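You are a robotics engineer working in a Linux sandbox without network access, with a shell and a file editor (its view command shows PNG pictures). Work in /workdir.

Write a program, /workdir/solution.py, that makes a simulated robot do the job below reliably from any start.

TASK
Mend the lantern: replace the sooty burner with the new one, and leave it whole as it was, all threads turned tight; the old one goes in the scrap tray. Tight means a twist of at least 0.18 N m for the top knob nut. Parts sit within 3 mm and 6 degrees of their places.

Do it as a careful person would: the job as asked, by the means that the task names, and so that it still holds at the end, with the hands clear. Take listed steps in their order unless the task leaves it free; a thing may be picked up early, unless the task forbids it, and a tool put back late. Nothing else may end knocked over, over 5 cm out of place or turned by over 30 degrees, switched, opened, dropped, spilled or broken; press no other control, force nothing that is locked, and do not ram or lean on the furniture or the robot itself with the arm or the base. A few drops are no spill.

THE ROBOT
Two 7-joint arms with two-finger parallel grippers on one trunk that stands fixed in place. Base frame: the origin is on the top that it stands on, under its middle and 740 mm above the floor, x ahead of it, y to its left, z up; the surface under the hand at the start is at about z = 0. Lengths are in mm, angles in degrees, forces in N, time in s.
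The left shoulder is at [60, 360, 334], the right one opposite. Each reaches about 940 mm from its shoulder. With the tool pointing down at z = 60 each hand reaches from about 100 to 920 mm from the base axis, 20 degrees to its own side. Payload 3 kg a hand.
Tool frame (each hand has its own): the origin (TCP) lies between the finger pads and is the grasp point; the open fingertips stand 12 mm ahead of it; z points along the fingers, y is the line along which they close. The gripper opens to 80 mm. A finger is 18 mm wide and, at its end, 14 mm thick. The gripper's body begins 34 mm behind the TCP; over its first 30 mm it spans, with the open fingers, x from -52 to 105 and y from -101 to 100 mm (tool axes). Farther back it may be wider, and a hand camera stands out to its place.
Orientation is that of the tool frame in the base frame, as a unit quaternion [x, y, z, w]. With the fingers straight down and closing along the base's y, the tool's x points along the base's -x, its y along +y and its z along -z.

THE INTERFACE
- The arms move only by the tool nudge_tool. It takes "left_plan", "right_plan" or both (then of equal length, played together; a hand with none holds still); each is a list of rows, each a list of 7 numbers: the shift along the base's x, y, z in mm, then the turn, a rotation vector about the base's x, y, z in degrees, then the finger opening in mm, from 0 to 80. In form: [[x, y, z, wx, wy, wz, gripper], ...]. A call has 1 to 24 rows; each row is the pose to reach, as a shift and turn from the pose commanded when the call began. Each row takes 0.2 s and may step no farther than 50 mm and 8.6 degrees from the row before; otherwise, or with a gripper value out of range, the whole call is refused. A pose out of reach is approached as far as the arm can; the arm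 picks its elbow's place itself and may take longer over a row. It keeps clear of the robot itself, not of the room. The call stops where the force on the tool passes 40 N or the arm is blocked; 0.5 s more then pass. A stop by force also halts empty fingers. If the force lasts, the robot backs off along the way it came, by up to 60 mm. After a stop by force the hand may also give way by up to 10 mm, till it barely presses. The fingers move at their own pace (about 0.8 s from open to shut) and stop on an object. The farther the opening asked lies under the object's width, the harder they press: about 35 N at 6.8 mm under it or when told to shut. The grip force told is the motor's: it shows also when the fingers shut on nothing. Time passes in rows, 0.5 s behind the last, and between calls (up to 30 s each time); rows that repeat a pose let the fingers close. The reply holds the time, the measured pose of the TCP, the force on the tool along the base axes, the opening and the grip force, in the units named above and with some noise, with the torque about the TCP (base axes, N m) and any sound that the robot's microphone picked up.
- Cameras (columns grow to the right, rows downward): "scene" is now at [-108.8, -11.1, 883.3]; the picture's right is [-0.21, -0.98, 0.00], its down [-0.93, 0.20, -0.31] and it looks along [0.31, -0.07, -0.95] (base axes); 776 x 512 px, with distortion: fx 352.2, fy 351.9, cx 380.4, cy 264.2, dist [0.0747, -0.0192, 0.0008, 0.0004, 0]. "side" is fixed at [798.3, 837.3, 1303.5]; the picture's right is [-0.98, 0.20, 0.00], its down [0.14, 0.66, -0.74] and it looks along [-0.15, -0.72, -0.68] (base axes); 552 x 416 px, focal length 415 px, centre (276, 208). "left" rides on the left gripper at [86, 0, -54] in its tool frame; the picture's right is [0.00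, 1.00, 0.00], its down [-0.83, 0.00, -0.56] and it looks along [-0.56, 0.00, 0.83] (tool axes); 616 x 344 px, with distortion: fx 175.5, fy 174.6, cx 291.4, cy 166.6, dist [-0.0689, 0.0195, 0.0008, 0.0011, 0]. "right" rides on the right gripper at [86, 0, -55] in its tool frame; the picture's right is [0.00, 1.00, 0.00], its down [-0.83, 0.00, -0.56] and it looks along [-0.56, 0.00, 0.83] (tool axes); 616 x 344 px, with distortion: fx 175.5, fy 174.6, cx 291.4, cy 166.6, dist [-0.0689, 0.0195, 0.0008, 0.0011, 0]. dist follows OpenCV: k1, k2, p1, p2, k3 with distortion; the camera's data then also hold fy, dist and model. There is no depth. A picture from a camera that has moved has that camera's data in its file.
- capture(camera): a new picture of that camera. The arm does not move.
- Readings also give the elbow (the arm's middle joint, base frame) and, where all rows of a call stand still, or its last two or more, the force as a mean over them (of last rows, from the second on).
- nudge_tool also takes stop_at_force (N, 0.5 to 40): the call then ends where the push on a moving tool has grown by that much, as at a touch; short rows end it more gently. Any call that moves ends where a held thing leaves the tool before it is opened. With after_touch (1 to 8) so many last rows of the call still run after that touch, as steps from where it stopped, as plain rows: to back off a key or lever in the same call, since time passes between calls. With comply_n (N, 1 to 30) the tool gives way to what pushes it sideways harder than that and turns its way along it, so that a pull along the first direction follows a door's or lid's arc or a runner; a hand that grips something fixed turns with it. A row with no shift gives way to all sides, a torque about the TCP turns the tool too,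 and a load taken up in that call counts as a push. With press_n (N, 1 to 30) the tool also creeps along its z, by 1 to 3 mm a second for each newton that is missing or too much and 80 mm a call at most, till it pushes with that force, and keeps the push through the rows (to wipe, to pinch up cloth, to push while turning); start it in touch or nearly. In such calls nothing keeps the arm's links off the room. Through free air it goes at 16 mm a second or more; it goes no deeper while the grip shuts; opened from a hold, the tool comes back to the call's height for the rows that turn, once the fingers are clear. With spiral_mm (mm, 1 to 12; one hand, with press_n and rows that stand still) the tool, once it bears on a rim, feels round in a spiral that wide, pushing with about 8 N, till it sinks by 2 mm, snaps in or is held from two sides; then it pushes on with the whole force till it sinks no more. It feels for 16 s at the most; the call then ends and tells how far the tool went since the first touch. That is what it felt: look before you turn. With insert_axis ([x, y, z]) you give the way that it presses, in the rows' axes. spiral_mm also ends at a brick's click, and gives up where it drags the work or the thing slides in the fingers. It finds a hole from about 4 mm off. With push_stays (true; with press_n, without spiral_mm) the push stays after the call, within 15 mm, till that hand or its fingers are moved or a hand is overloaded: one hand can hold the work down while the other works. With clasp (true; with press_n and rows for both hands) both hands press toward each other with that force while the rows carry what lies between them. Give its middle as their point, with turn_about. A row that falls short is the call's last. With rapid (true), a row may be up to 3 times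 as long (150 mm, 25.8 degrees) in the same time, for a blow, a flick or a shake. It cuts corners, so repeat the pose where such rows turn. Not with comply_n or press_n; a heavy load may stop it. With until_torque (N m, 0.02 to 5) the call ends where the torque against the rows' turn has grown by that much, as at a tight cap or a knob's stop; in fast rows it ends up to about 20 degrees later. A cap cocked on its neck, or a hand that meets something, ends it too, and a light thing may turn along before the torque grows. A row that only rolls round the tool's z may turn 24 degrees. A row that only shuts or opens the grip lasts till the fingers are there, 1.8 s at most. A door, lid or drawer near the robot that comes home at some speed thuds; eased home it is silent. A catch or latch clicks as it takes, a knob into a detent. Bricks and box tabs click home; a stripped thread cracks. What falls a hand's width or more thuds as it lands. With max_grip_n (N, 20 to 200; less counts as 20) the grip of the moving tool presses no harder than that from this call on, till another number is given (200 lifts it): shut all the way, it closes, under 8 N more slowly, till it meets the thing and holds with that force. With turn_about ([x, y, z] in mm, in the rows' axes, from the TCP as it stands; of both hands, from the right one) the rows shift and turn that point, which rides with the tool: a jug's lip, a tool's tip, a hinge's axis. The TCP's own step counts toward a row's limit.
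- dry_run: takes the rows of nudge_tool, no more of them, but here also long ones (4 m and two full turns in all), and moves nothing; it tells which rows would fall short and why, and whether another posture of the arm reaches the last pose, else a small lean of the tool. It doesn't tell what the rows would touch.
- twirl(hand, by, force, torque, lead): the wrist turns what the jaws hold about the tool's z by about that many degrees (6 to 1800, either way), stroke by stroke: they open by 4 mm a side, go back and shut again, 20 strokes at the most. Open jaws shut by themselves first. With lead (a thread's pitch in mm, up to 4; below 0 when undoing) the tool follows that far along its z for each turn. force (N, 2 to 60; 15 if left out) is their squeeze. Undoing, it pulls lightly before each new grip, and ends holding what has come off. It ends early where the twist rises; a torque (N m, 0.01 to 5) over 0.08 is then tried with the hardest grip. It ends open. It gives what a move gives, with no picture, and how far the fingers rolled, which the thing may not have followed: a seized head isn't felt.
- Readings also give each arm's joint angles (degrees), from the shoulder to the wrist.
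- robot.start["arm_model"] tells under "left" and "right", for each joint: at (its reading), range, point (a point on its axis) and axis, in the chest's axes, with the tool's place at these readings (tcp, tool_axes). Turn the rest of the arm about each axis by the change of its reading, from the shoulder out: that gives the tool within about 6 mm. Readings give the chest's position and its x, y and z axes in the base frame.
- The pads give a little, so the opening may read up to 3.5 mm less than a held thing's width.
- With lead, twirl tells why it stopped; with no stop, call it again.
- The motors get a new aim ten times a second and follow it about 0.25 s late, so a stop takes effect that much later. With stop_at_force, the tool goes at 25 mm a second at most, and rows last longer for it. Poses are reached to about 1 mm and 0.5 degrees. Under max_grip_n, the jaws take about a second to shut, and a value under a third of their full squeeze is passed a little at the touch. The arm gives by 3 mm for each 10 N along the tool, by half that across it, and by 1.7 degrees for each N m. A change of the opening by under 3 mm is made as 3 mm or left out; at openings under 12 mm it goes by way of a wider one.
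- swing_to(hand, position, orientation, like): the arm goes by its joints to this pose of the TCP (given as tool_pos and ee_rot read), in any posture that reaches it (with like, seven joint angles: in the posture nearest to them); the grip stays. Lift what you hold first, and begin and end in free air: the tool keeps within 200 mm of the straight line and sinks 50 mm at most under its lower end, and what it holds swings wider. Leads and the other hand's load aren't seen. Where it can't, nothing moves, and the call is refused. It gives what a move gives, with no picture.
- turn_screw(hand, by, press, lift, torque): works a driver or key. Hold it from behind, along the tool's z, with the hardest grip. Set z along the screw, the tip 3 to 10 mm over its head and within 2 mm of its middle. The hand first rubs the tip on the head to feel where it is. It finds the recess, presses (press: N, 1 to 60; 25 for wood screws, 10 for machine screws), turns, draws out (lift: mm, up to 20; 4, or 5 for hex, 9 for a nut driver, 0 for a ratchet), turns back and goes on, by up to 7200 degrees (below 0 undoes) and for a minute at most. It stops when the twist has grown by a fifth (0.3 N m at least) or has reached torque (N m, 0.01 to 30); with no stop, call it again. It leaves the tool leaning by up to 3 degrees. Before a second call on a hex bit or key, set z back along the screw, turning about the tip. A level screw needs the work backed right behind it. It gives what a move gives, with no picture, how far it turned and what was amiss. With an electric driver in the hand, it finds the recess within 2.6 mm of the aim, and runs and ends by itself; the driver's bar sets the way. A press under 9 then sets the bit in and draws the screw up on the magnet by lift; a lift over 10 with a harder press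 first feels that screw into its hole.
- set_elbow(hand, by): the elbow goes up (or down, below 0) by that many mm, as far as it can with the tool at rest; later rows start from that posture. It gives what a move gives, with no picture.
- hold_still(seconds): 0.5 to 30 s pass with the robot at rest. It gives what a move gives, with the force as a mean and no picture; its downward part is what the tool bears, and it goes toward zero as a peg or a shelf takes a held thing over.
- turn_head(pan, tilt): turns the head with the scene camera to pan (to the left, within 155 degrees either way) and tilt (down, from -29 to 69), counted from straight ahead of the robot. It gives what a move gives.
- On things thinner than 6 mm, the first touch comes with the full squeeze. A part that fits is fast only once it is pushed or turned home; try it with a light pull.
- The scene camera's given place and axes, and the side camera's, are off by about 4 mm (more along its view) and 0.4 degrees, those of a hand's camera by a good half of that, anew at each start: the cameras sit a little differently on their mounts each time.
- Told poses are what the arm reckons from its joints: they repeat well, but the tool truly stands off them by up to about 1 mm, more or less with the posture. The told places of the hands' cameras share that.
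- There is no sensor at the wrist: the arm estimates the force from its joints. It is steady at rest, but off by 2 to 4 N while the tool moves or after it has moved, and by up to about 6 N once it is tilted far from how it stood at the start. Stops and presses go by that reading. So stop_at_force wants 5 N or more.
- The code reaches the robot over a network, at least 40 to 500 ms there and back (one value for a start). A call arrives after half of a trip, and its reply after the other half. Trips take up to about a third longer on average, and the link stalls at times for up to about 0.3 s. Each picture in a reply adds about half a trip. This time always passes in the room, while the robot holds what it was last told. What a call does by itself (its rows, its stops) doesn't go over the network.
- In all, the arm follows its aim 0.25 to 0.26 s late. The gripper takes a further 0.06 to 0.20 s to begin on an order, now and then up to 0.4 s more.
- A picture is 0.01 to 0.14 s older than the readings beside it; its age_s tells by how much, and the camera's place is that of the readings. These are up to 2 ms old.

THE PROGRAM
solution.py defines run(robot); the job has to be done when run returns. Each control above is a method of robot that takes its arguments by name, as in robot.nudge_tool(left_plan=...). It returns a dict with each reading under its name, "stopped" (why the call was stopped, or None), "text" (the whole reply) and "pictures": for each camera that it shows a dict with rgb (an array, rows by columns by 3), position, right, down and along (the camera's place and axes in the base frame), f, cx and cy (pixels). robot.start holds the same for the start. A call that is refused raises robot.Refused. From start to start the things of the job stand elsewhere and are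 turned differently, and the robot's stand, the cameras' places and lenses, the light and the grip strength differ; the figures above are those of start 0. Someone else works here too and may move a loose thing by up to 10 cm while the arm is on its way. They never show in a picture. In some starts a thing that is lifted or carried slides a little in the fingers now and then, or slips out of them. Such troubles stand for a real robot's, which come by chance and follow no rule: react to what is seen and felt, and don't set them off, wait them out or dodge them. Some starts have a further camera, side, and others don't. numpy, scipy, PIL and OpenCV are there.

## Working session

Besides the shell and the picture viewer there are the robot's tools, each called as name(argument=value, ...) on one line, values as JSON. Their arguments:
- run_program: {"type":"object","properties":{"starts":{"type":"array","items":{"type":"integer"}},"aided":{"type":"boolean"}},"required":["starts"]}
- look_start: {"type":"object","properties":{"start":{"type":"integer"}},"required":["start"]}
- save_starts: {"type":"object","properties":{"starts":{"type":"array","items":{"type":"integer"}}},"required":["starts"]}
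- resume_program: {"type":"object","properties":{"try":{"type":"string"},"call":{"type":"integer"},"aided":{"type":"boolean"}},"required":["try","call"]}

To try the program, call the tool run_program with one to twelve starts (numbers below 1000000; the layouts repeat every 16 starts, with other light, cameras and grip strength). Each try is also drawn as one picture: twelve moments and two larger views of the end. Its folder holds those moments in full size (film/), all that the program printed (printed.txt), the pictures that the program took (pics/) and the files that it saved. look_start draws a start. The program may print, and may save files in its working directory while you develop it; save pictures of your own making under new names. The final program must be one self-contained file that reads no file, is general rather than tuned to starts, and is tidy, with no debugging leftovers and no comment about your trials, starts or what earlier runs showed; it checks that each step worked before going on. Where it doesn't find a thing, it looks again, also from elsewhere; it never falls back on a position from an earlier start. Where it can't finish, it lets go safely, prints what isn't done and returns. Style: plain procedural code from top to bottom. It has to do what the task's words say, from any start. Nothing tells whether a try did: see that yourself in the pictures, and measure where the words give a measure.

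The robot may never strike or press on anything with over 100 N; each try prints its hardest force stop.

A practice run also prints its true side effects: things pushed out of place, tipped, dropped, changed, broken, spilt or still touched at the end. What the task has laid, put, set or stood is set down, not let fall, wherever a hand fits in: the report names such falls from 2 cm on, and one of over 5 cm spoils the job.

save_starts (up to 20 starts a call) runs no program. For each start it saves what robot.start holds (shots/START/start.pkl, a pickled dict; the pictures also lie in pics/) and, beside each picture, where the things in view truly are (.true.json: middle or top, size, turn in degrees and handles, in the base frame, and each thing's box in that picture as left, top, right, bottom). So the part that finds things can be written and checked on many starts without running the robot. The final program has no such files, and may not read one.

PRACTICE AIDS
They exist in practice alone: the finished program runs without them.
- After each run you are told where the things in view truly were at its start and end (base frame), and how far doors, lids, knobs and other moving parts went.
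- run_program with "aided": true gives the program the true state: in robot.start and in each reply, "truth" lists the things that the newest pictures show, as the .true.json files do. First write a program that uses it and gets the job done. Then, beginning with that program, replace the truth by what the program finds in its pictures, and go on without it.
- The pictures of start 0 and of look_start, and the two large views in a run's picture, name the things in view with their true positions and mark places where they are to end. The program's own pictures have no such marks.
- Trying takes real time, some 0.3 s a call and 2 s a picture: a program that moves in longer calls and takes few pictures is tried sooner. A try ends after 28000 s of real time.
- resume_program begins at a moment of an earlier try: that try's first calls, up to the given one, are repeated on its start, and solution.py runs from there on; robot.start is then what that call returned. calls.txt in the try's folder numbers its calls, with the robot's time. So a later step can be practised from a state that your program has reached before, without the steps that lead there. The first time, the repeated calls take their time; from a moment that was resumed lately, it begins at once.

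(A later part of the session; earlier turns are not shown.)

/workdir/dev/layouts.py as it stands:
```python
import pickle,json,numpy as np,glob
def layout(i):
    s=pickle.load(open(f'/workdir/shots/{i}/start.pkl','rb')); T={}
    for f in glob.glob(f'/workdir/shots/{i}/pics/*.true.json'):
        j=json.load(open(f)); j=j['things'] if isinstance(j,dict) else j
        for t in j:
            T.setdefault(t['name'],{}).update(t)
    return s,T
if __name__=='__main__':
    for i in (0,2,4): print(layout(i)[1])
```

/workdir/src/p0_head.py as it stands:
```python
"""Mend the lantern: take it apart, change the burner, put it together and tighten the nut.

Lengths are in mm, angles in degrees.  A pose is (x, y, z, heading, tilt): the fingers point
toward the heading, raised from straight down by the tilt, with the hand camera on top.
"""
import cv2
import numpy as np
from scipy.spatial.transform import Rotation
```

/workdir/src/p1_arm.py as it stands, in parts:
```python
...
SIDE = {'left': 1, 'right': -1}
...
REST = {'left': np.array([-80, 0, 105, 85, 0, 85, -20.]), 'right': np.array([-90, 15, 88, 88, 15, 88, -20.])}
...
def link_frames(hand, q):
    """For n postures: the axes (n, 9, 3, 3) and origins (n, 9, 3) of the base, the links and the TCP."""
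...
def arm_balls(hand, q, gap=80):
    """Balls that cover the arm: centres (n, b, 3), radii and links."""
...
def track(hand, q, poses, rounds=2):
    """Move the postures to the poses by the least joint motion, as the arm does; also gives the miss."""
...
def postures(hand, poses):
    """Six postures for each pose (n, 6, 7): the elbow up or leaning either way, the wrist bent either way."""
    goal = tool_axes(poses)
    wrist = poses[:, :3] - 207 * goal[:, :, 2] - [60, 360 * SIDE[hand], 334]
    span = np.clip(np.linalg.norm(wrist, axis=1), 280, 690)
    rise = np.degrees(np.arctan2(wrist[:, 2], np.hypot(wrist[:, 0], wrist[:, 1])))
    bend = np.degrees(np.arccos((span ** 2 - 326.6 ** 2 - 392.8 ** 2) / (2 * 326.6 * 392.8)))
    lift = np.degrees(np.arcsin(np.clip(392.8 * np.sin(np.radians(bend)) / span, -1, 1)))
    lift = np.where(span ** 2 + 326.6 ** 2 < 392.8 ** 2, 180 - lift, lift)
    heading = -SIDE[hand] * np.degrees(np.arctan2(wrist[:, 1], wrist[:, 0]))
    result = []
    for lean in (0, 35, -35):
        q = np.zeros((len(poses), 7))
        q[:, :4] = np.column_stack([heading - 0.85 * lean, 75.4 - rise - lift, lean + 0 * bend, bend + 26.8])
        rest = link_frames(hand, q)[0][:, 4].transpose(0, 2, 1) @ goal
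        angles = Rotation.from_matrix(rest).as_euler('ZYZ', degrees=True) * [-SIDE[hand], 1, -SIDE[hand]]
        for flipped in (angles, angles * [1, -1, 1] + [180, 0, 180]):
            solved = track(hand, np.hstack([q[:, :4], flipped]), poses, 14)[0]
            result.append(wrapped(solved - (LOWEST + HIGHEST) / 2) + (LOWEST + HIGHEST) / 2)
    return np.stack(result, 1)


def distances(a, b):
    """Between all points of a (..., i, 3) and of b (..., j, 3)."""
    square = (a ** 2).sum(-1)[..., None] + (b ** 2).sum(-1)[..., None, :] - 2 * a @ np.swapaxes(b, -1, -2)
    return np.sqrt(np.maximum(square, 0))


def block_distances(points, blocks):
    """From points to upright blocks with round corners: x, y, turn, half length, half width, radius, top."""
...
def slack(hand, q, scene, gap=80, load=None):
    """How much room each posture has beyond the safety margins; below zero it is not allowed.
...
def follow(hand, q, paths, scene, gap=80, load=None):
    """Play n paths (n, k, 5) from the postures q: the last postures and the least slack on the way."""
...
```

```bash
cd /workdir && cat dev/lib0.py dev/mot0.py dev/vis0.py dev/mont.py dev/an4.py dev/last.sh
```

```text
import numpy as np, cv2
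from scipy.spatial.transform import Rotation as Rot
np.set_printoptions(precision=1, suppress=True, linewidth=160)
LO=np.array([-164,-99,-164,6,-164,-33,-209.]); HI=np.array([164,99,164,174,164,179,119.])
def zero_model(hand):
    s=1 if hand=='left' else -1
    P=np.array([[0,0,0],[0,0,0],[0,0,316],[82.5,0,316],[0,0,700],[0,0,700],[-88,0,807.]])+[60,360*s,334]
    A=np.array([[0,0,-s],[0,1,0],[0,0,-s],[0,1,0],[0,0,-s],[0,1,0],[0,0,-s]],float)
    return P,A,np.array([60-88,360*s,334+907.])
def rot(a,deg):
    return Rot.from_rotvec(np.radians(deg)*np.asarray(a,float)).as_matrix()
def fk(hand,q,full=False):
    P,A,t=zero_model(hand); R=np.eye(3); o=np.zeros(3); pts=[];axs=[];Rs=[]
    for i in range(7):
        p=R@P[i]+o; a=R@A[i]; pts.append(p); axs.append(a)
        M=rot(a,q[i]); R=M@R; o=M@(o-p)+p; Rs.append((R,o))
    if full: return R@t+o,R,np.array(pts),np.array(axs),Rs
    return R@t+o,R
def ik(hand,pos,R,q0,it=60):
    q=np.array(q0,float)
    for k in range(it):
        p,Rq,pts,axs,_=fk(hand,q,True)
        e=np.r_[pos-p,300*Rot.from_matrix(R@Rq.T).as_rotvec()]
        if np.abs(e).max()<0.05: return q
        J=np.vstack([np.cross(axs,p-pts).T,300*axs.T])
        dq=np.degrees(J.T@np.linalg.solve(J@J.T+100*np.eye(6),e))
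        dq*=min(1,20/np.abs(dq).max())
        q=np.clip(q+dq,LO,HI)
    return None
def tool_R(az,tilt,cam_up=True):
    """fingers point toward azimuth az, tilt degrees up from straight down"""
    a=np.radians(az);t=np.radians(tilt)
    h=np.array([np.cos(a),np.sin(a),0]);z=h*np.sin(t)-np.array([0,0,1])*np.cos(t)
    x=h*np.cos(t)+np.array([0,0,1])*np.sin(t)
    if not cam_up:x=-x
    return np.column_stack([x,np.cross(z,x),z])
def solutions(hand,pos,R,n=40,seed=0):
    rng=np.random.default_rng(seed);out=[]
    for k in range(n):
        q=ik(hand,np.array(pos,float),R,rng.uniform(LO,HI)*0.8+0.1*(LO+HI))
        if q is not None: out.append(q)
    return out
def margin(q): return min((q-LO).min(),(HI-q).min())
import time
state={}
def upd(r):
    state['r']=r; return r
def pose(h):
    r=state['r']; return np.array(r[h+'_tool_pos'],float),Rot.from_quat(r[h+'_ee_rot']).as_matrix()
def joints(h): return np.array(state['r'][h+'_joint angles'],float)
def brief(h,r=None):
    r=r or state['r']
    print('   t',r['time_s'],h,r[h+'_tool_pos'],'F',r[h+'_wrist_force'],'T',r[h+'_torque'],'gap',r[h+'_finger_gap'],r[h+'_finger_force'],'q',r[h+'_joint angles'],'stop',r['stopped'],[l for l in r['text'].split('\n') if 'reach' in l or 'sound' in l or 'heard' in l])
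def line(robot,h,pos,R=None,gap=80,step=40,rstep=7,**kw):
    p0,R0=pose(h); R=R0 if R is None else R
    d=np.array(pos,float)-p0; w=np.degrees(Rot.from_matrix(R@R0.T).as_rotvec())
    n=int(max(1,np.ceil(np.linalg.norm(d)/step),np.ceil(np.linalg.norm(w)/rstep)))
    rows=[[*(d*k/n),*(w*k/n),gap] for k in range(1,min(n,24)+1)]
    r=upd(robot.nudge_tool(**{h+'_plan':[[float(x) for x in a] for a in rows]},**kw)); brief(h)
    if n>24 and not r['stopped'] and 'out of reach' not in r['text']: return line(robot,h,pos,R,gap,step,rstep,**kw)
    return r
def swing(robot,h,pos,R,like=None):
    if like is None:
        S=solutions(h,pos,R,30); q0=joints(h)
        like=min(S,key=lambda q:np.linalg.norm(q-q0)-3*min(margin(q),25))
    r=upd(robot.swing_to(hand=h,position=[float(x) for x in pos],orientation=[float(x) for x in Rot.from_matrix(R).as_quat()],like=[float(x) for x in like])); brief(h)
    return r
def snap(robot,cam):
    r=robot.capture(camera=cam); state['c']=r; return r['pictures'][cam]
def truth(robot,cam='left',names=None):
    snap(robot,cam); T={t['name']:t for t in state['c'].get('truth',{}).get('things',[])} if isinstance(state['c'].get('truth'),dict) else {t['name']:t for t in state['c'].get('truth',[])}
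    for n,t in T.items():
        if 'centre' in t and (names is None or n in names) and n not in('teal t-shirt','washing basket','lantern leaflet','scrap tray','spare part stand'): print('      ',n,t['centre'],t['yaw'],t['tilt'],t['foot_top_z'])
    return T
def grip(robot,h,gap,**kw):
    r=upd(robot.nudge_tool(**{h+'_plan':[[0,0,0,0,0,0,gap]]},**kw)); brief(h); return r
def said(r): print('   >>',[l for l in r['text'].split('\n') if not l.startswith(('left_','right_','chest','head','time_s'))])
def dry(robot,h,pos,R=None,gap=50,n=6):
    p0,R0=pose(h); R=R0 if R is None else R
    d=np.array(pos,float)-p0; w=np.degrees(Rot.from_matrix(R@R0.T).as_rotvec())
    r=robot.dry_run(**{h+'_plan':[[float(x) for x in (*(d*k/n),*(w*k/n),gap)] for k in range(1,n+1)]}); print('DRY',pos,r)
def swingq(robot,h,q):
    p,R=fk(h,q); t=time.time()
    try:
        r=swing(robot,h,p,R,q); print('   asked',np.array(q),'dq',joints(h)-q,round(time.time()-t,1)); return r
    except robot.Refused as e: print('REFUSED',q,e)
def rows_(robot,h,rows,**kw):
    r=upd(robot.nudge_tool(**{h+'_plan':[[float(x) for x in a] for a in rows]},**kw)); brief(h); return r
import cv2,json,numpy as np
def loadpic(f):
    f=f[:-4] if f.endswith('.png') else f
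    p=json.load(open(f+'.json')); p['rgb']=cv2.imread(f+'.png')[:,:,::-1].copy()
    for k in ('position','right','down','along'): p[k]=np.array(p[k],float)
    return p
def project(p,X):
    d=np.asarray(X,float)-p['position']; z=d@p['along']; x=d@p['right']/z; y=d@p['down']/z
    k1,k2,p1,p2,k3=p.get('dist',[0]*5); r2=x*x+y*y; g=1+r2*(k1+r2*(k2+r2*k3))
    return np.stack([p['cx']+p['f']*(x*g+2*p1*x*y+p2*(r2+2*x*x)),p['cy']+p.get('fy',p['f'])*(y*g+p1*(r2+2*y*y)+2*p2*x*y)],-1)
def sideview(p,c,z0,z1,w=70,s=5,grid=True):
    h=np.array(c,float)-p['position'][:2];h/=np.linalg.norm(h);e=np.array([h[1],-h[0],0])
    U,Z=np.meshgrid(np.arange(-w,w,1/s),np.arange(z1,z0,-1/s))
    X=np.array([c[0],c[1],0])+U[...,None]*e+Z[...,None]*np.array([0,0,1])
    m=project(p,X).astype(np.float32)
    im=cv2.remap(p['rgb'][:,:,::-1].copy(),m[...,0],m[...,1],cv2.INTER_CUBIC)
    if grid:
        for z in range(int(np.ceil(z0/10)*10),int(z1),10):
            y=int((z1-z)*s); cv2.putText(im,str(z),(0,y),0,0.4,(0,255,0),1)
            for u in range(-(w//10)*10,w,10): cv2.circle(im,(int((u+w)*s),y),1,(0,255,0) if u else (0,0,255),-1)
    return im
def topview(p,c,z,w=70,s=5,grid=True):
    Y,X=np.meshgrid(np.arange(w,-w,-1/s),np.arange(w,-w,-1/s))
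    m=project(p,np.stack([X+c[0],Y+c[1],X*0+z],-1)).astype(np.float32)
    im=cv2.remap(p['rgb'][:,:,::-1].copy(),m[...,0],m[...,1],cv2.INTER_CUBIC)
    if grid:
        st=10 if s>=2 else 100
        for a in range(-(w//st)*st,w,st):
            for b in range(-(w//st)*st,w,st): cv2.circle(im,(int((a+w)*s),int((b+w)*s)),1,(0,255,0) if a or b else (0,0,255),-1)
    return im
import sys,cv2,numpy as np
def mont(files,out,cols=2,scale=1.0,crop=None,label=True):
    ims=[]
    for f in files:
        im=cv2.imread(f) if isinstance(f,str) else f
        if crop: im=im[crop[1]:crop[3],crop[0]:crop[2]]
        im=cv2.resize(im,None,fx=scale,fy=scale,interpolation=cv2.INTER_CUBIC if scale>=1 else cv2.INTER_AREA)
        if label and isinstance(f,str): cv2.putText(im,f.split('/')[-1][:-4],(4,14),0,0.5,(0,255,0),1)
        ims.append(im)
    H=max(i.shape[0] for i in ims);W=max(i.shape[1] for i in ims)
    rows=(len(ims)+cols-1)//cols
    M=np.zeros((rows*H,cols*W,3),np.uint8)
    for k,i in enumerate(ims): M[k//cols*H:k//cols*H+i.shape[0],k%cols*W:k%cols*W+i.shape[1]]=i
    cv2.imwrite(out,M)
if __name__=='__main__':
    out,cols,scale,crop=sys.argv[1:5]
    mont(sys.argv[5:],out,int(cols),float(scale),None if crop=='-' else [int(x) for x in crop.split(',')])
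from vis0 import *
from mont import mont
import pickle
from scipy.spatial.transform import Rotation as Rot
np.set_printoptions(precision=2,suppress=True)
def toolpic(i,h):
    s=pickle.load(open(f'../shots/{i}/start.pkl','rb')); p=dict(s['pictures'][h]); R=Rot.from_quat(s[h+'_ee_rot']).as_matrix(); t=np.array(s[h+'_tool_pos'])
    p['position']=R.T@(np.array(p['position'])-t)
    for k in ('right','down','along'): p[k]=R.T@np.array(p[k])
    return p,s[h+'_finger_gap']
if __name__=='__main__':
    ims=[]
    for i in range(8):
        for h in ('left','right'):
            p,g=toolpic(i,h); print(i,h,p['position'],p['along'],round(p['f'],1),p['rgb'].shape,g)
            Z,Y=np.meshgrid(np.arange(25,-35,-1/5),np.r_[np.arange(-75,-30,1/5),np.arange(30,75,1/5)],indexing='ij')
            m=project(p,np.stack([Z*0+9,Y,Z],-1)).astype(np.float32); im=cv2.remap(p['rgb'][:,:,::-1].copy(),m[...,0],m[...,1],cv2.INTER_CUBIC)
            for z in range(-30,25,10):
                for y in (-70,-60,-50,-40,40,50,60,70): cv2.circle(im,(int((y+75 if y<0 else y+15)*5),int((25-z)*5)),1,(0,255,0) if z else (0,0,255),-1)
            ims.append(im)
    mont(ims,'../pics/m.png',4)
#!/bin/bash
D=$(ls -d /workdir/runs/*/ | tail -1); echo $D; sed -E "s/ q \[[^]]*\]//; s/stopped in row ([0-9]+) \(left hand\): the force on the tool changed by as much as was asked.*/FORCE row \1/; s/ stop None \[\]//" $D/printed.txt | cut -c1-${1:-260}
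```

View /workdir/start0/pics/000_scene.png

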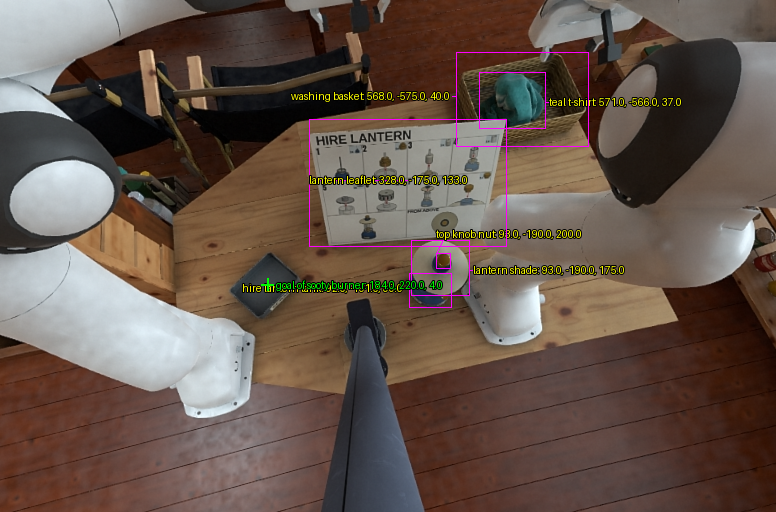

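```bash
cd /workdir/dev && python3 -c "
from layouts import *
for i in range(16):
    s,T=layout(i)
    def c(n):
        t=T.get(n)
        if not t: return None
        p=t.get('centre',t.get('top'))
        return [round(x) for x in p]+[round(t.get('yaw',0) or 0),round(t.get('tilt',0) or 0)]
    print(i,'L',c('hire lantern tank'),'B',c('burner'),'S',c('spare part stand'),'T',c('scrap tray'),'F',c('lantern leaflet'),'W',c('washing basket'), list(s['pictures']), s['head pan, tilt'])
s,T=layout(0)
for k,v in T.items(): print(k,v)
"; cat t1.py
```

```text
0 L [92, -191, 99, -157, 0] B [127, -545, 18, -15, 23] S [171, -493, 11, -103, 0] T [184, 220, 4, -54, 0] F [328, -175, 133, -98, 0] W [568, -575, 40, -90, 0] ['scene', 'right', 'left', 'side'] [-12.3, 71.7]
1 L [164, -171, 99, -125, 0] B [195, -345, 21, -171, 0] S [230, -383, 11, -115, 0] T [229, 334, 4, -98, 0] F [440, 58, 133, -82, 0] W [618, -425, 40, -90, 0] ['scene', 'right', 'left', 'side'] [5.4, 58.8]
2 L [127, -193, 99, -62, 0] B [193, -412, 18, -150, 27] S None T [250, 214, 4, -114, 0] F [425, -141, 133, -87, 0] W None ['scene', 'right', 'left', 'side'] [-15.6, 63.6]
3 L [105, -157, 99, -67, 0] B [219, -375, 21, 61, 0] S [212, -427, 11, -73, 0] T [244, 222, 4, -79, 0] F [459, -136, 133, -86, 0] W [618, -525, 40, -90, 0] ['scene', 'right', 'left', 'side'] [-12.0, 71.2]
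4 L [83, -134, 99, -77, 0] B [247, -391, 21, 113, 0] S None T [230, 352, 4, -126, 0] F [345, -25, 133, -86, 0] W [618, -425, 40, -90, 0] ['scene', 'right', 'left', 'side'] [-2.3, 71.7]
5 L [81, -149, 99, -59, 0] B [245, -383, 21, -30, 0] S None T [209, 228, 4, -110, 0] F [370, -116, 133, -77, 0] W None ['scene', 'right', 'left', 'side'] [-13.5, 71.1]
6 L [82, -199, 99, -91, 0] B [248, -355, 21, 147, 0] S None T [257, 272, 4, -104, 0] F [409, -74, 133, -99, 0] W [618, -475, 40, -90, 0] ['scene', 'right', 'left', 'side'] [1.4, 68.2]
7 L [204, 44, 99, -130, 0] B [175, -282, 12, 107, 0] S None T [240, 319, 15, -90, 0] F [454, 15, 133, -79, 0] W None ['scene', 'right', 'left', 'side'] [-5.1, 68.3]
8 L [21, -146, 99, -104, 0] B [238, -306, 21, -25, 0] S [241, -347, 11, -99, 0] T [244, 356, 4, -110, 0] F [424, -21, 133, -97, 0] W None ['scene', 'right', 'left', 'side'] [4.4, 68.7]
9 L [159, -174, 99, -103, 0] B [260, -442, 21, 173, 0] S None T [242, 215, 4, -87, 0] F [454, -37, 133, -80, 0] W [618, -525, 40, -90, 0] ['scene', 'right', 'left', 'side'] [-1.2, 66.0]
10 L [87, -199, 99, -74, 0] B [195, -335, 21, -146, 0] S [231, -336, 11, -102, 0] T [225, 337, 4, -105, 0] F [376, 14, 133, -91, 0] W None ['scene', 'right', 'left', 'side'] [2.4, 71.7]
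11 L [137, -22, 99, -114, 0] B [176, -417, 21, -6, 0] S None T [223, 245, 4, -106, 0] F [457, -44, 133, -101, 0] W None ['scene', 'right', 'left', 'side'] [-21.7, 70.4]
12 L [139, -105, 99, -160, 0] B [261, -476, 21, -50, 0] S None T [233, 216, 4, -87, 0] F [418, -105, 133, -97, 0] W [618, -575, 40, -90, 0] ['scene', 'right', 'left', 'side'] [-8.3, 65.2]
13 L [129, 128, 99, -147, 0] B [164, -265, 21, 90, 0] S None T [263, 412, 15, -72, 0] F [444, 84, 133, -81, 0] W None ['scene', 'right', 'left', 'side'] [6.5, 71.0]
14 L [108, -140, 99, -83, 0] B [229, -538, 12, -37, 0] S [189, -435, 11, -89, 0] T [161, 189, 4, -71, 0] F [390, -90, 133, -99, 0] W [568, -575, 40, -90, 0] ['scene', 'right', 'left', 'side'] [-9.3, 67.2]
15 L [27, -142, 99, -93, 0] B [146, -481, 19, 69, 29] S [192, -521, 11, -111, 0] T [225, 196, 4, -70, 0] F [372, -171, 133, -80, 0] W [568, -575, 40, -90, 0] ['scene', 'right', 'left', 'side'] [-14.3, 68.1]
hire lantern tank {'name': 'hire lantern tank', 'centre': [92.0, -191.0, 99.0], 'size': [112.0, 110.0, 198.0], 'yaw': -157.0, 'tilt': 0, 'foot_top_z': [0.0, 198.0], 'box': [409, 273, 451, 307]}
burner {'name': 'burner', 'centre': [127.0, -545.0, 18.0], 'size': [34.0, 34.0, 24.0], 'yaw': -15.0, 'tilt': 23, 'foot_top_z': [0.0, 36.0], 'box': [350, 194, 358, 201]}
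lantern shade {'name': 'lantern shade', 'centre': [93.0, -190.0, 175.0], 'size': [124.0, 124.0, 30.0], 'yaw': -157.0, 'tilt': 0, 'foot_top_z': [160.0, 190.0], 'box': [411, 240, 469, 295]}
top knob nut {'name': 'top knob nut', 'centre': [93.0, -190.0, 200.0], 'size': [29.0, 29.0, 21.0], 'yaw': -157.0, 'tilt': 0, 'foot_top_z': [190.0, 211.0], 'box': [436, 253, 450, 268]}
sooty burner {'name': 'sooty burner', 'centre': [93.0, -190.0, 87.0], 'size': [34.0, 34.0, 24.0], 'yaw': -157.0, 'tilt': 0, 'foot_top_z': [75.0, 99.0], 'box': [390, 237, 399, 245]}
scrap tray {'name': 'scrap tray', 'top': [184.0, 220.0, 4.0], 'size': [128.0, 98.0], 'yaw': -54.0}
teal t-shirt {'name': 'teal t-shirt', 'centre': [571.0, -566.0, 37.0], 'corners': [[500.0, -466.0, 9.0], [470.0, -515.0, 9.0], [618.0, -683.0, 13.0], [670.0, -610.0, 7.0]], 'top_z': 116.0, 'own_corners': [[492.0, -570.0, 6.0], [564.0, -562.0, 6.0], [620.0, -664.0, 6.0], [516.0, -489.0, 6.0]], 'lies_open': 0.21, 'neck': [655.0, -588.0, 10.0], 'box': [99, 93, 168, 158]}
washing basket {'name': 'washing basket', 'centre': [568.0, -575.0, 40.0], 'size': [300.0, 216.0, 80.0], 'yaw': -90.0, 'tilt': 0, 'foot_top_z': [0.0, 80.0], 'box': [26, 84, 192, 167]}
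lantern leaflet {'name': 'lantern leaflet', 'centre': [328.0, -175.0, 133.0], 'size': [420.0, 193.0, 265.0], 'yaw': -98.0, 'tilt': 0, 'foot_top_z': [0.0, 265.0], 'box': [-44, -108, 388, 80]}
spare part stand {'name': 'spare part stand', 'centre': [171.0, -493.0, 11.0], 'size': [100.0, 100.0, 21.0], 'yaw': -103.0, 'tilt': 0, 'foot_top_z': [0.0, 21.0], 'box': [-43, -180, 103, -45]}
exec(open('/workdir/src/p0_head.py').read()); exec(open('/workdir/src/p1_arm.py').read())
import lib0,time
np.set_printoptions(precision=0,suppress=True,linewidth=200)
q=np.random.uniform(LOWEST,HIGHEST,(3,7))
for h in SIDE:
    A,O=link_frames(h,q); p,R=lib0.fk(h,q[0]); print(np.abs(O[0,8]-p).max(),np.abs(A[0,8]-R).max(), link_frames(h,REST[h][None])[1][0,[4,8]], link_frames(h,REST[h][None])[0][0,8,:,0]*100)
print(np.abs(tool_axes(np.array([0,0,0,-100,50.]))-lib0.tool_R(-100,50)).max(),len(BALLS),len(MAST))
P=np.array([[165,-171,215,-100,50.],[165,-171,215,180,0.]]); Q=postures('left',P); print(Q); print(track('left',Q[0],np.tile(P[0],(6,1)),1)[1])
sc={'joints':REST,'blocks':[[400,0,0,10,10,0,10]]*20,'left bound':430}
t=time.time(); s=slack('left',np.tile(Q[0],(100,1)),sc); print(s[:6],time.time()-t)
t=time.time(); track('left',np.tile(Q[0],(100,1)),np.tile(P[0],(600,1)),3); print(time.time()-t)
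```

```bash
cd /workdir/dev && cat > t2.py <<'E'
exec(open('/workdir/src/p0_head.py').read()); exec(open('/workdir/src/p1_arm.py').read())
import time
from layouts import layout
np.set_printoptions(precision=0,suppress=True,linewidth=220)
def mkscene(i):
    s,T=layout(i); L=T['hire lantern tank']['centre']; F=T['lantern leaflet']; t=T['scrap tray']; tp=t.get('top',t.get('centre'))
    B=[[L[0],L[1],0,0,0,56,70],[L[0],L[1],0,0,0,36,200]]
    for k in range(4): B.append([*F['centre'][:2],F['yaw'],210,97*(1-k/4),3,265*(k+1)/4])
    B.append([tp[0],tp[1],t['yaw'],70,55,2,30]); B.append([750,0,0,300,900,0,110])
    return {'joints':dict(REST),'blocks':B,'left bound':max(430,tp[1]+200)},L,T
if __name__=='__main__':
  for i in range(16):
    sc,L,T=mkscene(i); t0=time.time()
    for h in SIDE:
        H=np.arange(-180,180,15.); 
        P=np.column_stack([H*0+L[0],H*0+L[1],H*0+250,H,H*0+50]); Q=postures(h,P).reshape(-1,7); P=np.repeat(P,6,0)
        def at(back,z,t):
            p=P.copy(); p[:,0]-=back*np.cos(np.radians(p[:,3])); p[:,1]-=back*np.sin(np.radians(p[:,3])); p[:,2]=z; p[:,4]=t; return p
        paths=np.stack([at(0,251,50),at(0,280,50),at(0,135,50),at(0,250,50),at(0,250,63),at(0,100,63),at(0,250,63)],1)
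        q,l=follow(h,Q,paths,sc); l=np.minimum(l,60-20*track(h,Q,P,1)[1]).reshape(-1,6).max(1)
        P=np.column_stack([H*0+L[0],H*0+L[1],H*0+206,H,H*0]); Q=postures(h,P).reshape(-1,7); P=np.repeat(P,6,0)
        n=np.minimum(slack(h,Q,sc,40),60-20*track(h,Q,P,1)[1]).reshape(-1,6).max(1)
        f=lambda l:''.join('.' if v<0 else str(min(9,int(v/3))) for v in l)
        print('%2d %5s'%(i,h),np.array(L[:2]),f(l),'  nut',f(n))
  print(time.time()-t0)
E
python3 t2.py
```

```text
 0  left [  92. -191.] ....22..................   nut .......012....04777762..
 0 right [  92. -191.] ....11..................   nut ........................
 1  left [ 164. -171.] ...222.................2   nut 473..1589964479999999964
 1 right [ 164. -171.] ...2222................0   nut ........................
 2  left [ 127. -193.] ...222..................   nut ..0.....33....06999973..
 2 right [ 127. -193.] ...2220.................   nut ........................
 3  left [ 105. -157.] 222202.................1   nut 330..2333333333333333333
 3 right [ 105. -157.] .12202..................   nut ........................
 4  left [  83. -134.] ........................   nut ........................
 4 right [  83. -134.] ........................   nut ........................
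 5  left [  81. -149.] ........................   nut ........................
 5 right [  81. -149.] ........................   nut ........................
 6  left [  82. -199.] ..2222..................   nut ...............167753...
 6 right [  82. -199.] ...011..................   nut ........................
 7  left [204.  44.] ..................2222..   nut 11110.111111111111111111
 7 right [204.  44.] .....2.........1..2222..   nut 6666666666666666663..166
 8  left [  21. -146.] 2......................2   nut ........................
 8 right [  21. -146.] ........................   nut ........................
 9  left [ 159. -174.] ..0222.................1   nut 353..1479953359999999953
 9 right [ 159. -174.] ..02222.................   nut ........................
10  left [  87. -199.] ...222..................   nut ...............168753...
10 right [  87. -199.] ...011..................   nut ........................
11  left [137. -22.] .20.................021.   nut 4410.2444444444444444444
11 right [137. -22.] .20..................01.   nut 11111111111111111111.111
12  left [ 139. -105.] ...0....................   nut 761..0577777777777777777
12 right [ 139. -105.] ...0....................   nut ........................
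13  left [129. 128.] .....................02.   nut ........................
13 right [129. 128.] .....................02.   nut 55555555555555555550..15
14  left [ 108. -140.] ........................   nut 110..1111111111111111111
14 right [ 108. -140.] ........................   nut ........................
15  left [  27. -142.] 1......................2   nut ........................
15 right [  27. -142.] ........................   nut ........................
0.2461223602294922
```

```bash
cd /workdir/dev && cat > why.py <<'E'
def why(hand,q,scene,gap=80):
    q=q[None]; centres,radii,link=arm_balls(hand,q,gap); c=centres[0]; tcp=link_frames(hand,q)[1][0,8]; out=[]
    o,orad,ol=arm_balls(OTHER[hand],scene['joints'][OTHER[hand]][None]); o=o[0]; outer=link>=3
    D=distances(c[outer],o)-orad-24-radii[outer,None]; i,j=np.unravel_index(D.argmin(),D.shape); out.append((D.min(),f'other{link[outer][i]}-{ol[j]}'))
    D=distances(c[outer],MAST[:,:3])-MAST[:,3]-18-radii[outer,None]; i,j=np.unravel_index(D.argmin(),D.shape); out.append((D.min(),f'mast{link[outer][i]}z{MAST[j,2]:.0f}'))
    D=distances(c[link>=6],c[link<=2])-radii[link<=2]-radii[link>=6,None]-24; i,j=np.unravel_index(D.argmin(),D.shape); out.append((D.min(),f'self{link[link>=6][i]}-{link[link<=2][j]}'))
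    m=np.minimum(q[0]-LOWEST,HIGHEST-q[0])-5; out.append((m.min(),f'q{m.argmin()+1}'))
    B=np.array(scene['blocks'],float); hd=np.hypot(*(tcp[:2]-B[:,:2]).T)<12
    D=block_distances(c[outer],B)-(radii+np.where(link==8,5,14))[outer,None]; D=np.where(hd&(link==8)[outer,None],99,D); i,j=np.unravel_index(D.argmin(),D.shape); out.append((D.min(),f'block{link[outer][i]}-{j}'))
    arm=outer&(link<8); out.append(((c[arm,2]-radii[arm]-14).min(),'table'))
    out.append(((np.maximum(scene['left bound']-c[outer,1],150-c[outer,0])-radii[outer]).min(),'wall'))
    out.append(((c[outer,0]-radii[outer]+330).min(),'back'))
    return ' '.join('%s:%.0f'%(n,v) for v,n in sorted(out)[:3])
E
cat > t3.py <<'E'
exec(open('t2.py').read().split("if __name__")[0]); exec(open('why.py').read())
for i in (4,5,8,12,14,15,13):
    sc,L,T=mkscene(i); print('---',i,L, T['lantern leaflet']['centre'])
    for h in SIDE:
        H=np.arange(-180,180,5.); 
        for z,t in ((100,63),(135,50),(280,50),(206,0)):
            P=np.column_stack([H*0+L[0],H*0+L[1],H*0+z,H,H*0+t]); Q=postures(h,P).reshape(-1,7); P=np.repeat(P,6,0)
            n=np.minimum(slack(h,Q,sc,60 if t else 40),60-20*track(h,Q,P,1)[1]); k=n.argmax()
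            print(h,z,t,'best %.0f'%n[k],P[k,3],Q[k],why(h,Q[k],sc,60 if t else 40), 'n>0:',(n.reshape(-1,6).max(1)>0).sum())
E
python3 t3.py
```

```text
--- 4 [83.0, -134.0, 99.0] [345.0, -25.0, 133.0]
left 100 63 best 8 140.0 [42. 51. 38. 99.  9. 90. 38.] other8-0:8 block6-4:10 q2:43 n>0: 2
left 135 50 best 8 -150.0 [ 73.  13.   3. 139.  81.  47.  37.] block7-1:8 mast8z90:26 q4:30 n>0: 25
left 280 50 best 40 -175.0 [106.   3. -35. 129.  52.  74.  49.] q4:40 other8-2:46 block8-0:99 n>0: 35
left 206 0 best -18 -180.0 [ 51.   2.  37. 137.  -2.  41.  89.] mast5z436:-18 q7:25 other8-1:47 n>0: 0
right 100 63 best -0 5.0 [124.   4.  -3. 169. -61.  66.  -7.] mast8z126:-0 q4:0 block7-1:22 n>0: 0
right 135 50 best 8 -150.0 [ 64.  -4.   1. 161.  28.  70.  14.] block7-1:8 q4:8 mast8z90:26 n>0: 14
right 280 50 best 21 -100.0 [115. -21. -32. 148.  -3. 101.  11.] mast8z333:21 q4:21 self8-1:97 n>0: 24
right 206 0 best -12 -180.0 [  47.  -16.   32.  155. -167.  -40. -113.] q6:-12 self8-2:22 mast8z255:62 n>0: 0
--- 5 [81.0, -149.0, 99.0] [370.0, -116.0, 133.0]
left 100 63 best 9 155.0 [ 39.  48.  37. 105.  19.  79.  41.] block6-4:9 other8-0:10 q2:46 n>0: 4
left 135 50 best 8 -170.0 [ 73.  19.   2. 129.  62.  59.  38.] block7-1:8 q4:40 mast8z90:46 n>0: 26
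left 280 50 best 37 -165.0 [107.   1. -34. 132.  58.  66.  54.] q4:37 other8-2:42 wall:43 n>0: 28
left 206 0 best -12 -180.0 [ 51.   5.  37. 134.  -4.  42.  91.] mast5z436:-12 q7:23 other8-1:32 n>0: 0
right 100 63 best 3 -5.0 [ 85.   7.  34. 166. -55.  71.  -5.] q4:3 mast8z152:3 block7-1:22 n>0: 3
right 135 50 best 8 -140.0 [ 67.  -4.   1. 161.  22.  71.  11.] block7-1:8 q4:8 mast8z90:33 n>0: 14
right 280 50 best 19 -95.0 [116. -24. -31. 150.  -6. 102.  10.] q4:19 mast8z359:21 self8-1:81 n>0: 26
right 206 0 best -12 -175.0 [121. -19. -30. 157. 166. -40. -82.] q6:-12 self8-1:1 mast6z384:47 n>0: 0
--- 8 [21.0, -146.0, 99.0] [424.0, -21.0, 133.0]
left 100 63 best 14 170.0 [ 77.  33.   0. 117.  57.  77.  28.] other8-0:14 mast8z90:19 block7-1:22 n>0: 15
left 135 50 best 8 -180.0 [ 79.  20.   1. 128.  59.  61.  37.] block7-1:8 other8-1:28 mast8z90:36 n>0: 12
left 280 50 best 36 -170.0 [ 43.  -0.  37. 133.  58.  64.  55.] q4:36 other8-2:39 mast8z307:47 n>0: 18
left 206 0 best -27 -180.0 [  94.   31.    0.   94. -180.  -55.  -86.] q6:-27 other5-2:5 mast8z255:23 n>0: 0
right 100 63 best 6 0.0 [134.   8.  -2. 162. -44.  70.  -8.] mast8z126:6 q4:7 block7-1:22 n>0: 8
right 135 50 best 3 -150.0 [ 39. -11.  38. 166.  42.  70.  12.] q4:3 mast8z152:5 block7-1:8 n>0: 2
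right 280 50 best 11 -140.0 [ 46. -34.  28. 158.  33. 103.  15.] q4:11 mast8z307:12 self8-2:55 n>0: 13
right 206 0 best -12 -175.0 [137. -18. -30. 156. 166. -40. -66.] q6:-12 mast6z410:-7 self8-1:14 n>0: 0
--- 12 [139.0, -105.0, 99.0] [418.0, -105.0, 133.0]
left 100 63 best 17 125.0 [ 41.  53.  39.  94.  -5. 101.  31.] other5-2:17 block7-1:22 q2:41 n>0: 7
left 135 50 best 8 -170.0 [ 64.  17.   1. 133.  56.  63.  34.] block7-1:8 q4:36 mast8z90:53 n>0: 34
left 280 50 best 54 155.0 [ 67.  12.  -1. 113.  31.  95.  33.] other8-2:54 q4:56 wall:78 n>0: 44
left 206 0 best 21 -180.0 [116.  -2. -36. 142.  -2.  40.  82.] mast5z384:21 q4:27 wall:39 n>0: 65
right 100 63 best 8 -140.0 [ 60.  20.   0. 140.  18.  82.   7.] mast8z90:8 block6-4:19 q4:29 n>0: 3
right 135 50 best 8 -170.0 [ 52.  -0.   1. 157.  34.  69.  17.] block7-1:8 q4:12 mast8z90:53 n>0: 25
right 280 50 best 29 -105.0 [107. -13. -33. 140.  -5. 101.   5.] q4:29 mast8z307:61 block8-0:99 n>0: 30
right 206 0 best -7 -125.0 [ 94. -46. -29. 176. -27.  50.  37.] q4:-7 self6-1:51 mast8z229:60 n>0: 0
--- 14 [108.0, -140.0, 99.0] [390.0, -90.0, 133.0]
left 100 63 best 5 -145.0 [ 66.  23.   3. 136.  92.  59.  24.] block6-4:5 mast8z90:5 q4:33 n>0: 3
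left 135 50 best 8 -170.0 [ 69.  19.   2. 129.  59.  61.  37.] block7-1:8 q4:40 mast8z90:55 n>0: 30
left 280 50 best 43 -175.0 [ 68.   5.   1. 126.  50.  75.  49.] other8-2:43 q4:43 wall:46 n>0: 33
left 206 0 best 5 -180.0 [ 48.   4.  37. 136.  -3.  42.  87.] mast5z436:5 q7:27 wall:37 n>0: 65
right 100 63 best 5 -145.0 [ 59.  14.   0. 150.  22.  77.   7.] block6-4:5 mast8z90:5 q4:19 n>0: 4
right 135 50 best 8 -150.0 [ 59.  -3.   1. 159.  24.  71.  12.] block7-1:8 q4:10 mast8z90:37 n>0: 18
right 280 50 best 21 -105.0 [ 44. -22.  32. 148.   7. 101.  -8.] q4:21 mast5z488:29 self8-2:91 n>0: 29
right 206 0 best -12 -165.0 [  40.  -16.   32.  155. -167.  -40. -134.] q6:-12 self8-2:43 mast8z255:72 n>0: 0
--- 15 [27.0, -142.0, 99.0] [372.0, -171.0, 133.0]
left 100 63 best 17 170.0 [ 76.  33.   0. 118.  56.  78.  28.] mast8z90:17 other8-0:19 block6-4:21 n>0: 11
left 135 50 best 8 -175.0 [ 79.  18.   2. 131.  63.  58.  37.] block7-1:8 mast8z90:32 other8-1:37 n>0: 14
left 280 50 best 37 -175.0 [ 78.   1.   1. 131.  55.  69.  53.] other8-2:37 q4:38 wall:42 n>0: 19
left 206 0 best -27 -180.0 [  94.   30.    0.   95. -180.  -55.  -86.] q6:-27 other5-2:9 mast8z255:24 n>0: 0
right 100 63 best 5 5.0 [ 96.   9.  34. 164. -53.  72.  -5.] q4:5 mast8z126:6 block7-1:22 n>0: 6
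right 135 50 best 4 -150.0 [ 37. -10.  38. 165.  40.  70.  12.] q4:4 mast8z152:4 block7-1:8 n>0: 4
right 280 50 best 12 -140.0 [ 44. -33.  29. 157.  33. 103.  15.] q4:12 mast8z307:13 self8-2:59 n>0: 12
right 206 0 best -12 -155.0 [  62.  -17.   31.  156. -166.  -40. -124.] q6:-12 mast8z281:13 self8-2:27 n>0: 0
--- 13 [129.0, 128.0, 99.0] [444.0, 84.0, 133.0]
left 100 63 best 20 150.0 [ 56.  16.   0. 147.  23.  78.   7.] mast8z90:20 block7-1:22 q4:22 n>0: 6
left 135 50 best 8 105.0 [ 74.   3.  -0. 151.  -1.  76.  -0.] block7-1:8 q4:18 mast8z90:27 n>0: 22
left 280 50 best 24 110.0 [ 39. -18.  32. 145.   6. 101.  -6.] q4:24 mast5z488:57 block8-0:99 n>0: 32
left 206 0 best -11 -180.0 [ 54. -54.  28. 180.  28.  54.  55.] q4:-11 self6-2:33 block7-1:78 n>0: 0
right 100 63 best 20 150.0 [ 63.  24.   2. 135.  83.  63.  25.] mast8z90:20 block7-1:22 q4:34 n>0: 9
right 135 50 best 8 -170.0 [ 68.  24.   0. 120.  43.  74.  31.] block7-1:8 q4:49 other5-2:64 n>0: 32
right 280 50 best 43 175.0 [101.   5. -36. 126.  50.  79.  46.] q4:43 other8-2:46 block8-0:99 n>0: 35
right 206 0 best 17 -180.0 [ 45.   2.  37. 137.  -2.  41.  83.] mast5z436:17 q7:31 other8-2:40 n>0: 64
```

```bash
cd /workdir
python3 - <<'E'
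import re
s=open('/workdir/src/p1_arm.py').read()
s=s.replace('for lean in (0, 35, -35):','for lean in (0, 35, -35, 70, -70):').replace('Six postures for each pose (n, 6, 7)','Ten postures for each pose (n, 10, 7)')
open('/workdir/src/p1_arm.py','w').write(s)
E
cd dev && sed -i 's/np.repeat(P,6,0)/np.repeat(P,10,0)/g; s/reshape(-1,6)/reshape(-1,10)/g' t2.py t3.py && sed -i 's/for k in range(4): B.append(.*$/for k in range(8): B.append([*F["centre"][:2],F["yaw"],210,97*(1-(k+0.4)\/8),3,265*(k+1)\/8])/' t2.py && python3 t2.py && python3 t3.py | grep -E "^---| 63 | 206 "
```

```text
 0  left [  92. -191.] ...222..................   nut .......012....04999862..
 0 right [  92. -191.] ...111..................   nut ........................
 1  left [ 164. -171.] ..2222.................2   nut 474205589964479999999964
 1 right [ 164. -171.] ..22222................0   nut ........................
 2  left [ 127. -193.] ..2222..................   nut ..0.....33....06999973..
 2 right [ 127. -193.] ..12220.................   nut ........................
 3  left [ 105. -157.] 222202.................1   nut 430.16888888888888888888
 3 right [ 105. -157.] .12202..................   nut ........................
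 4  left [  83. -134.] ........................   nut ........................
 4 right [  83. -134.] ........................   nut ........................
 5  left [  81. -149.] .......................1   nut 0...00000000000000000000
 5 right [  81. -149.] ........................   nut ........................
 6  left [  82. -199.] ..2222..................   nut ...............169753...
 6 right [  82. -199.] ...011..................   nut ........................
 7  left [204.  44.] ..................2222..   nut 22222.111222222222222222
 7 right [204.  44.] ....22.........1..2222..   nut 666666666666666666610566
 8  left [  21. -146.] 2......................2   nut ........................
 8 right [  21. -146.] ........................   nut ........................
 9  left [ 159. -174.] 212222.................1   nut 353204479953359999999953
 9 right [ 159. -174.] 1122222................0   nut ........................
10  left [  87. -199.] ..2222..................   nut ...............169753...
10 right [  87. -199.] ...011..................   nut ........................
11  left [137. -22.] 220.................0222   nut 4410.2444444444444444444
11 right [137. -22.] 220..................022   nut 222222222222222222221111
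12  left [ 139. -105.] ..20................12..   nut 763..1577777777777777777
12 right [ 139. -105.] ..20....................   nut ........................
13  left [129. 128.] .....................022   nut ........................
13 right [129. 128.] ..2..................022   nut 88888888888888888872..15
14  left [ 108. -140.] ..2.....................   nut 510..4555555555555555555
14 right [ 108. -140.] ..2.....................   nut ........................
15  left [  27. -142.] 1......................2   nut ........................
15 right [  27. -142.] ........................   nut ........................
0.3631584644317627
--- 4 [83.0, -134.0, 99.0] [345.0, -25.0, 133.0]
left 100 63 best 10 145.0 [ 41.  49.  38. 102.  12.  86.  39.] block6-7:10 other8-0:17 q2:45 n>0: 5
left 206 0 best -8 -180.0 [ 11.   7.  76. 137. -10.  42.  95.] mast5z410:-8 q7:19 other8-1:47 n>0: 0
right 100 63 best 1 135.0 [ -24.   53.   25.  162. -128.  -26. -192.] self8-1:1 q6:2 block7-1:22 n>0: 1
right 206 0 best -12 -180.0 [ 55. -66.  43. 181.  44.  66.  55.] q4:-12 self6-2:10 mast8z255:62 n>0: 0
--- 5 [81.0, -149.0, 99.0] [370.0, -116.0, 133.0]
left 100 63 best 14 160.0 [ 72.  39.  -1. 106.  45.  87.  27.] block6-7:14 other8-0:16 q2:55 n>0: 8
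left 206 0 best 2 -180.0 [ 16.  13.  72. 134. -18.  44. 100.] mast5z410:2 q7:14 other8-1:32 n>0: 63
right 100 63 best 3 -5.0 [ 48.  18.  68. 165. -62.  81.   1.] mast8z152:3 q4:4 block7-1:22 n>0: 4
right 206 0 best -12 -175.0 [121. -19. -30. 157. 166. -40. -82.] q6:-12 self8-1:1 mast6z384:47 n>0: 0
--- 8 [21.0, -146.0, 99.0] [424.0, -21.0, 133.0]
left 100 63 best 14 170.0 [ 77.  33.   0. 117.  57.  77.  28.] other8-0:14 mast8z90:19 block7-1:22 n>0: 16
left 206 0 best -27 -180.0 [  94.   31.    0.   94. -180.  -55.  -86.] q6:-27 other5-2:5 mast8z255:23 n>0: 0
right 100 63 best 7 5.0 [ 63.  21.  66. 162. -60.  84.   2.] q4:7 mast8z90:11 block7-1:22 n>0: 9
right 206 0 best -12 -175.0 [137. -18. -30. 156. 166. -40. -66.] q6:-12 mast6z410:-7 self8-1:14 n>0: 0
--- 12 [139.0, -105.0, 99.0] [418.0, -105.0, 133.0]
left 100 63 best 22 130.0 [39. 52. 38. 96. -1. 98. 32.] block7-1:22 other5-2:29 q2:42 n>0: 15
left 206 0 best 21 -180.0 [116.  -2. -36. 142.  -2.  40.  82.] mast5z384:21 q4:27 wall:39 n>0: 67
right 100 63 best 15 -145.0 [ 58.  19.   0. 142.  21.  81.   8.] mast8z90:15 block7-1:22 q4:27 n>0: 6
right 206 0 best -5 -180.0 [ 37. -54.  46. 174.  43.  58.  42.] q4:-5 self6-2:38 mast5z410:42 n>0: 0
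--- 14 [108.0, -140.0, 99.0] [390.0, -90.0, 133.0]
left 100 63 best 10 -150.0 [ 66.  24.   2. 134.  86.  61.  25.] block6-7:10 mast8z90:10 q4:35 n>0: 9
left 206 0 best 17 -180.0 [ 11.  10.  74. 135. -15.  43.  95.] mast5z384:17 q7:19 wall:34 n>0: 66
right 100 63 best 10 -150.0 [ 57.  14.   0. 151.  25.  76.   7.] block6-7:10 mast8z90:10 q4:18 n>0: 6
right 206 0 best -12 -165.0 [  40.  -16.   32.  155. -167.  -40. -134.] q6:-12 self8-2:43 mast8z255:72 n>0: 0
--- 15 [27.0, -142.0, 99.0] [372.0, -171.0, 133.0]
left 100 63 best 17 170.0 [ 76.  33.   0. 118.  56.  78.  28.] mast8z90:17 other8-0:19 block7-1:22 n>0: 12
left 206 0 best -27 -180.0 [  94.   30.    0.   95. -180.  -55.  -86.] q6:-27 other5-2:9 mast8z255:24 n>0: 0
right 100 63 best 6 5.0 [ 61.  20.  66. 162. -61.  84.   1.] mast8z126:6 q4:7 block7-1:22 n>0: 7
right 206 0 best -12 -155.0 [  62.  -17.   31.  156. -166.  -40. -124.] q6:-12 mast8z281:13 self8-2:27 n>0: 0
--- 13 [129.0, 128.0, 99.0] [444.0, 84.0, 133.0]
left 100 63 best 22 160.0 [118.  33. -61. 147.  47.  94. -10.] block7-1:22 q4:22 mast8z90:34 n>0: 14
left 206 0 best -9 -180.0 [ 42. -61.  44. 178.  44.  62.  43.] q4:-9 self6-2:20 mast5z410:57 n>0: 0
right 100 63 best 22 160.0 [ 63.  26.   1. 130.  73.  67.  26.] block7-1:22 mast8z90:34 q4:39 n>0: 19
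right 206 0 best 25 -180.0 [  5.   6.  77. 137.  -9.  42.  89.] mast5z384:25 q7:25 other8-2:40 n>0: 66
```

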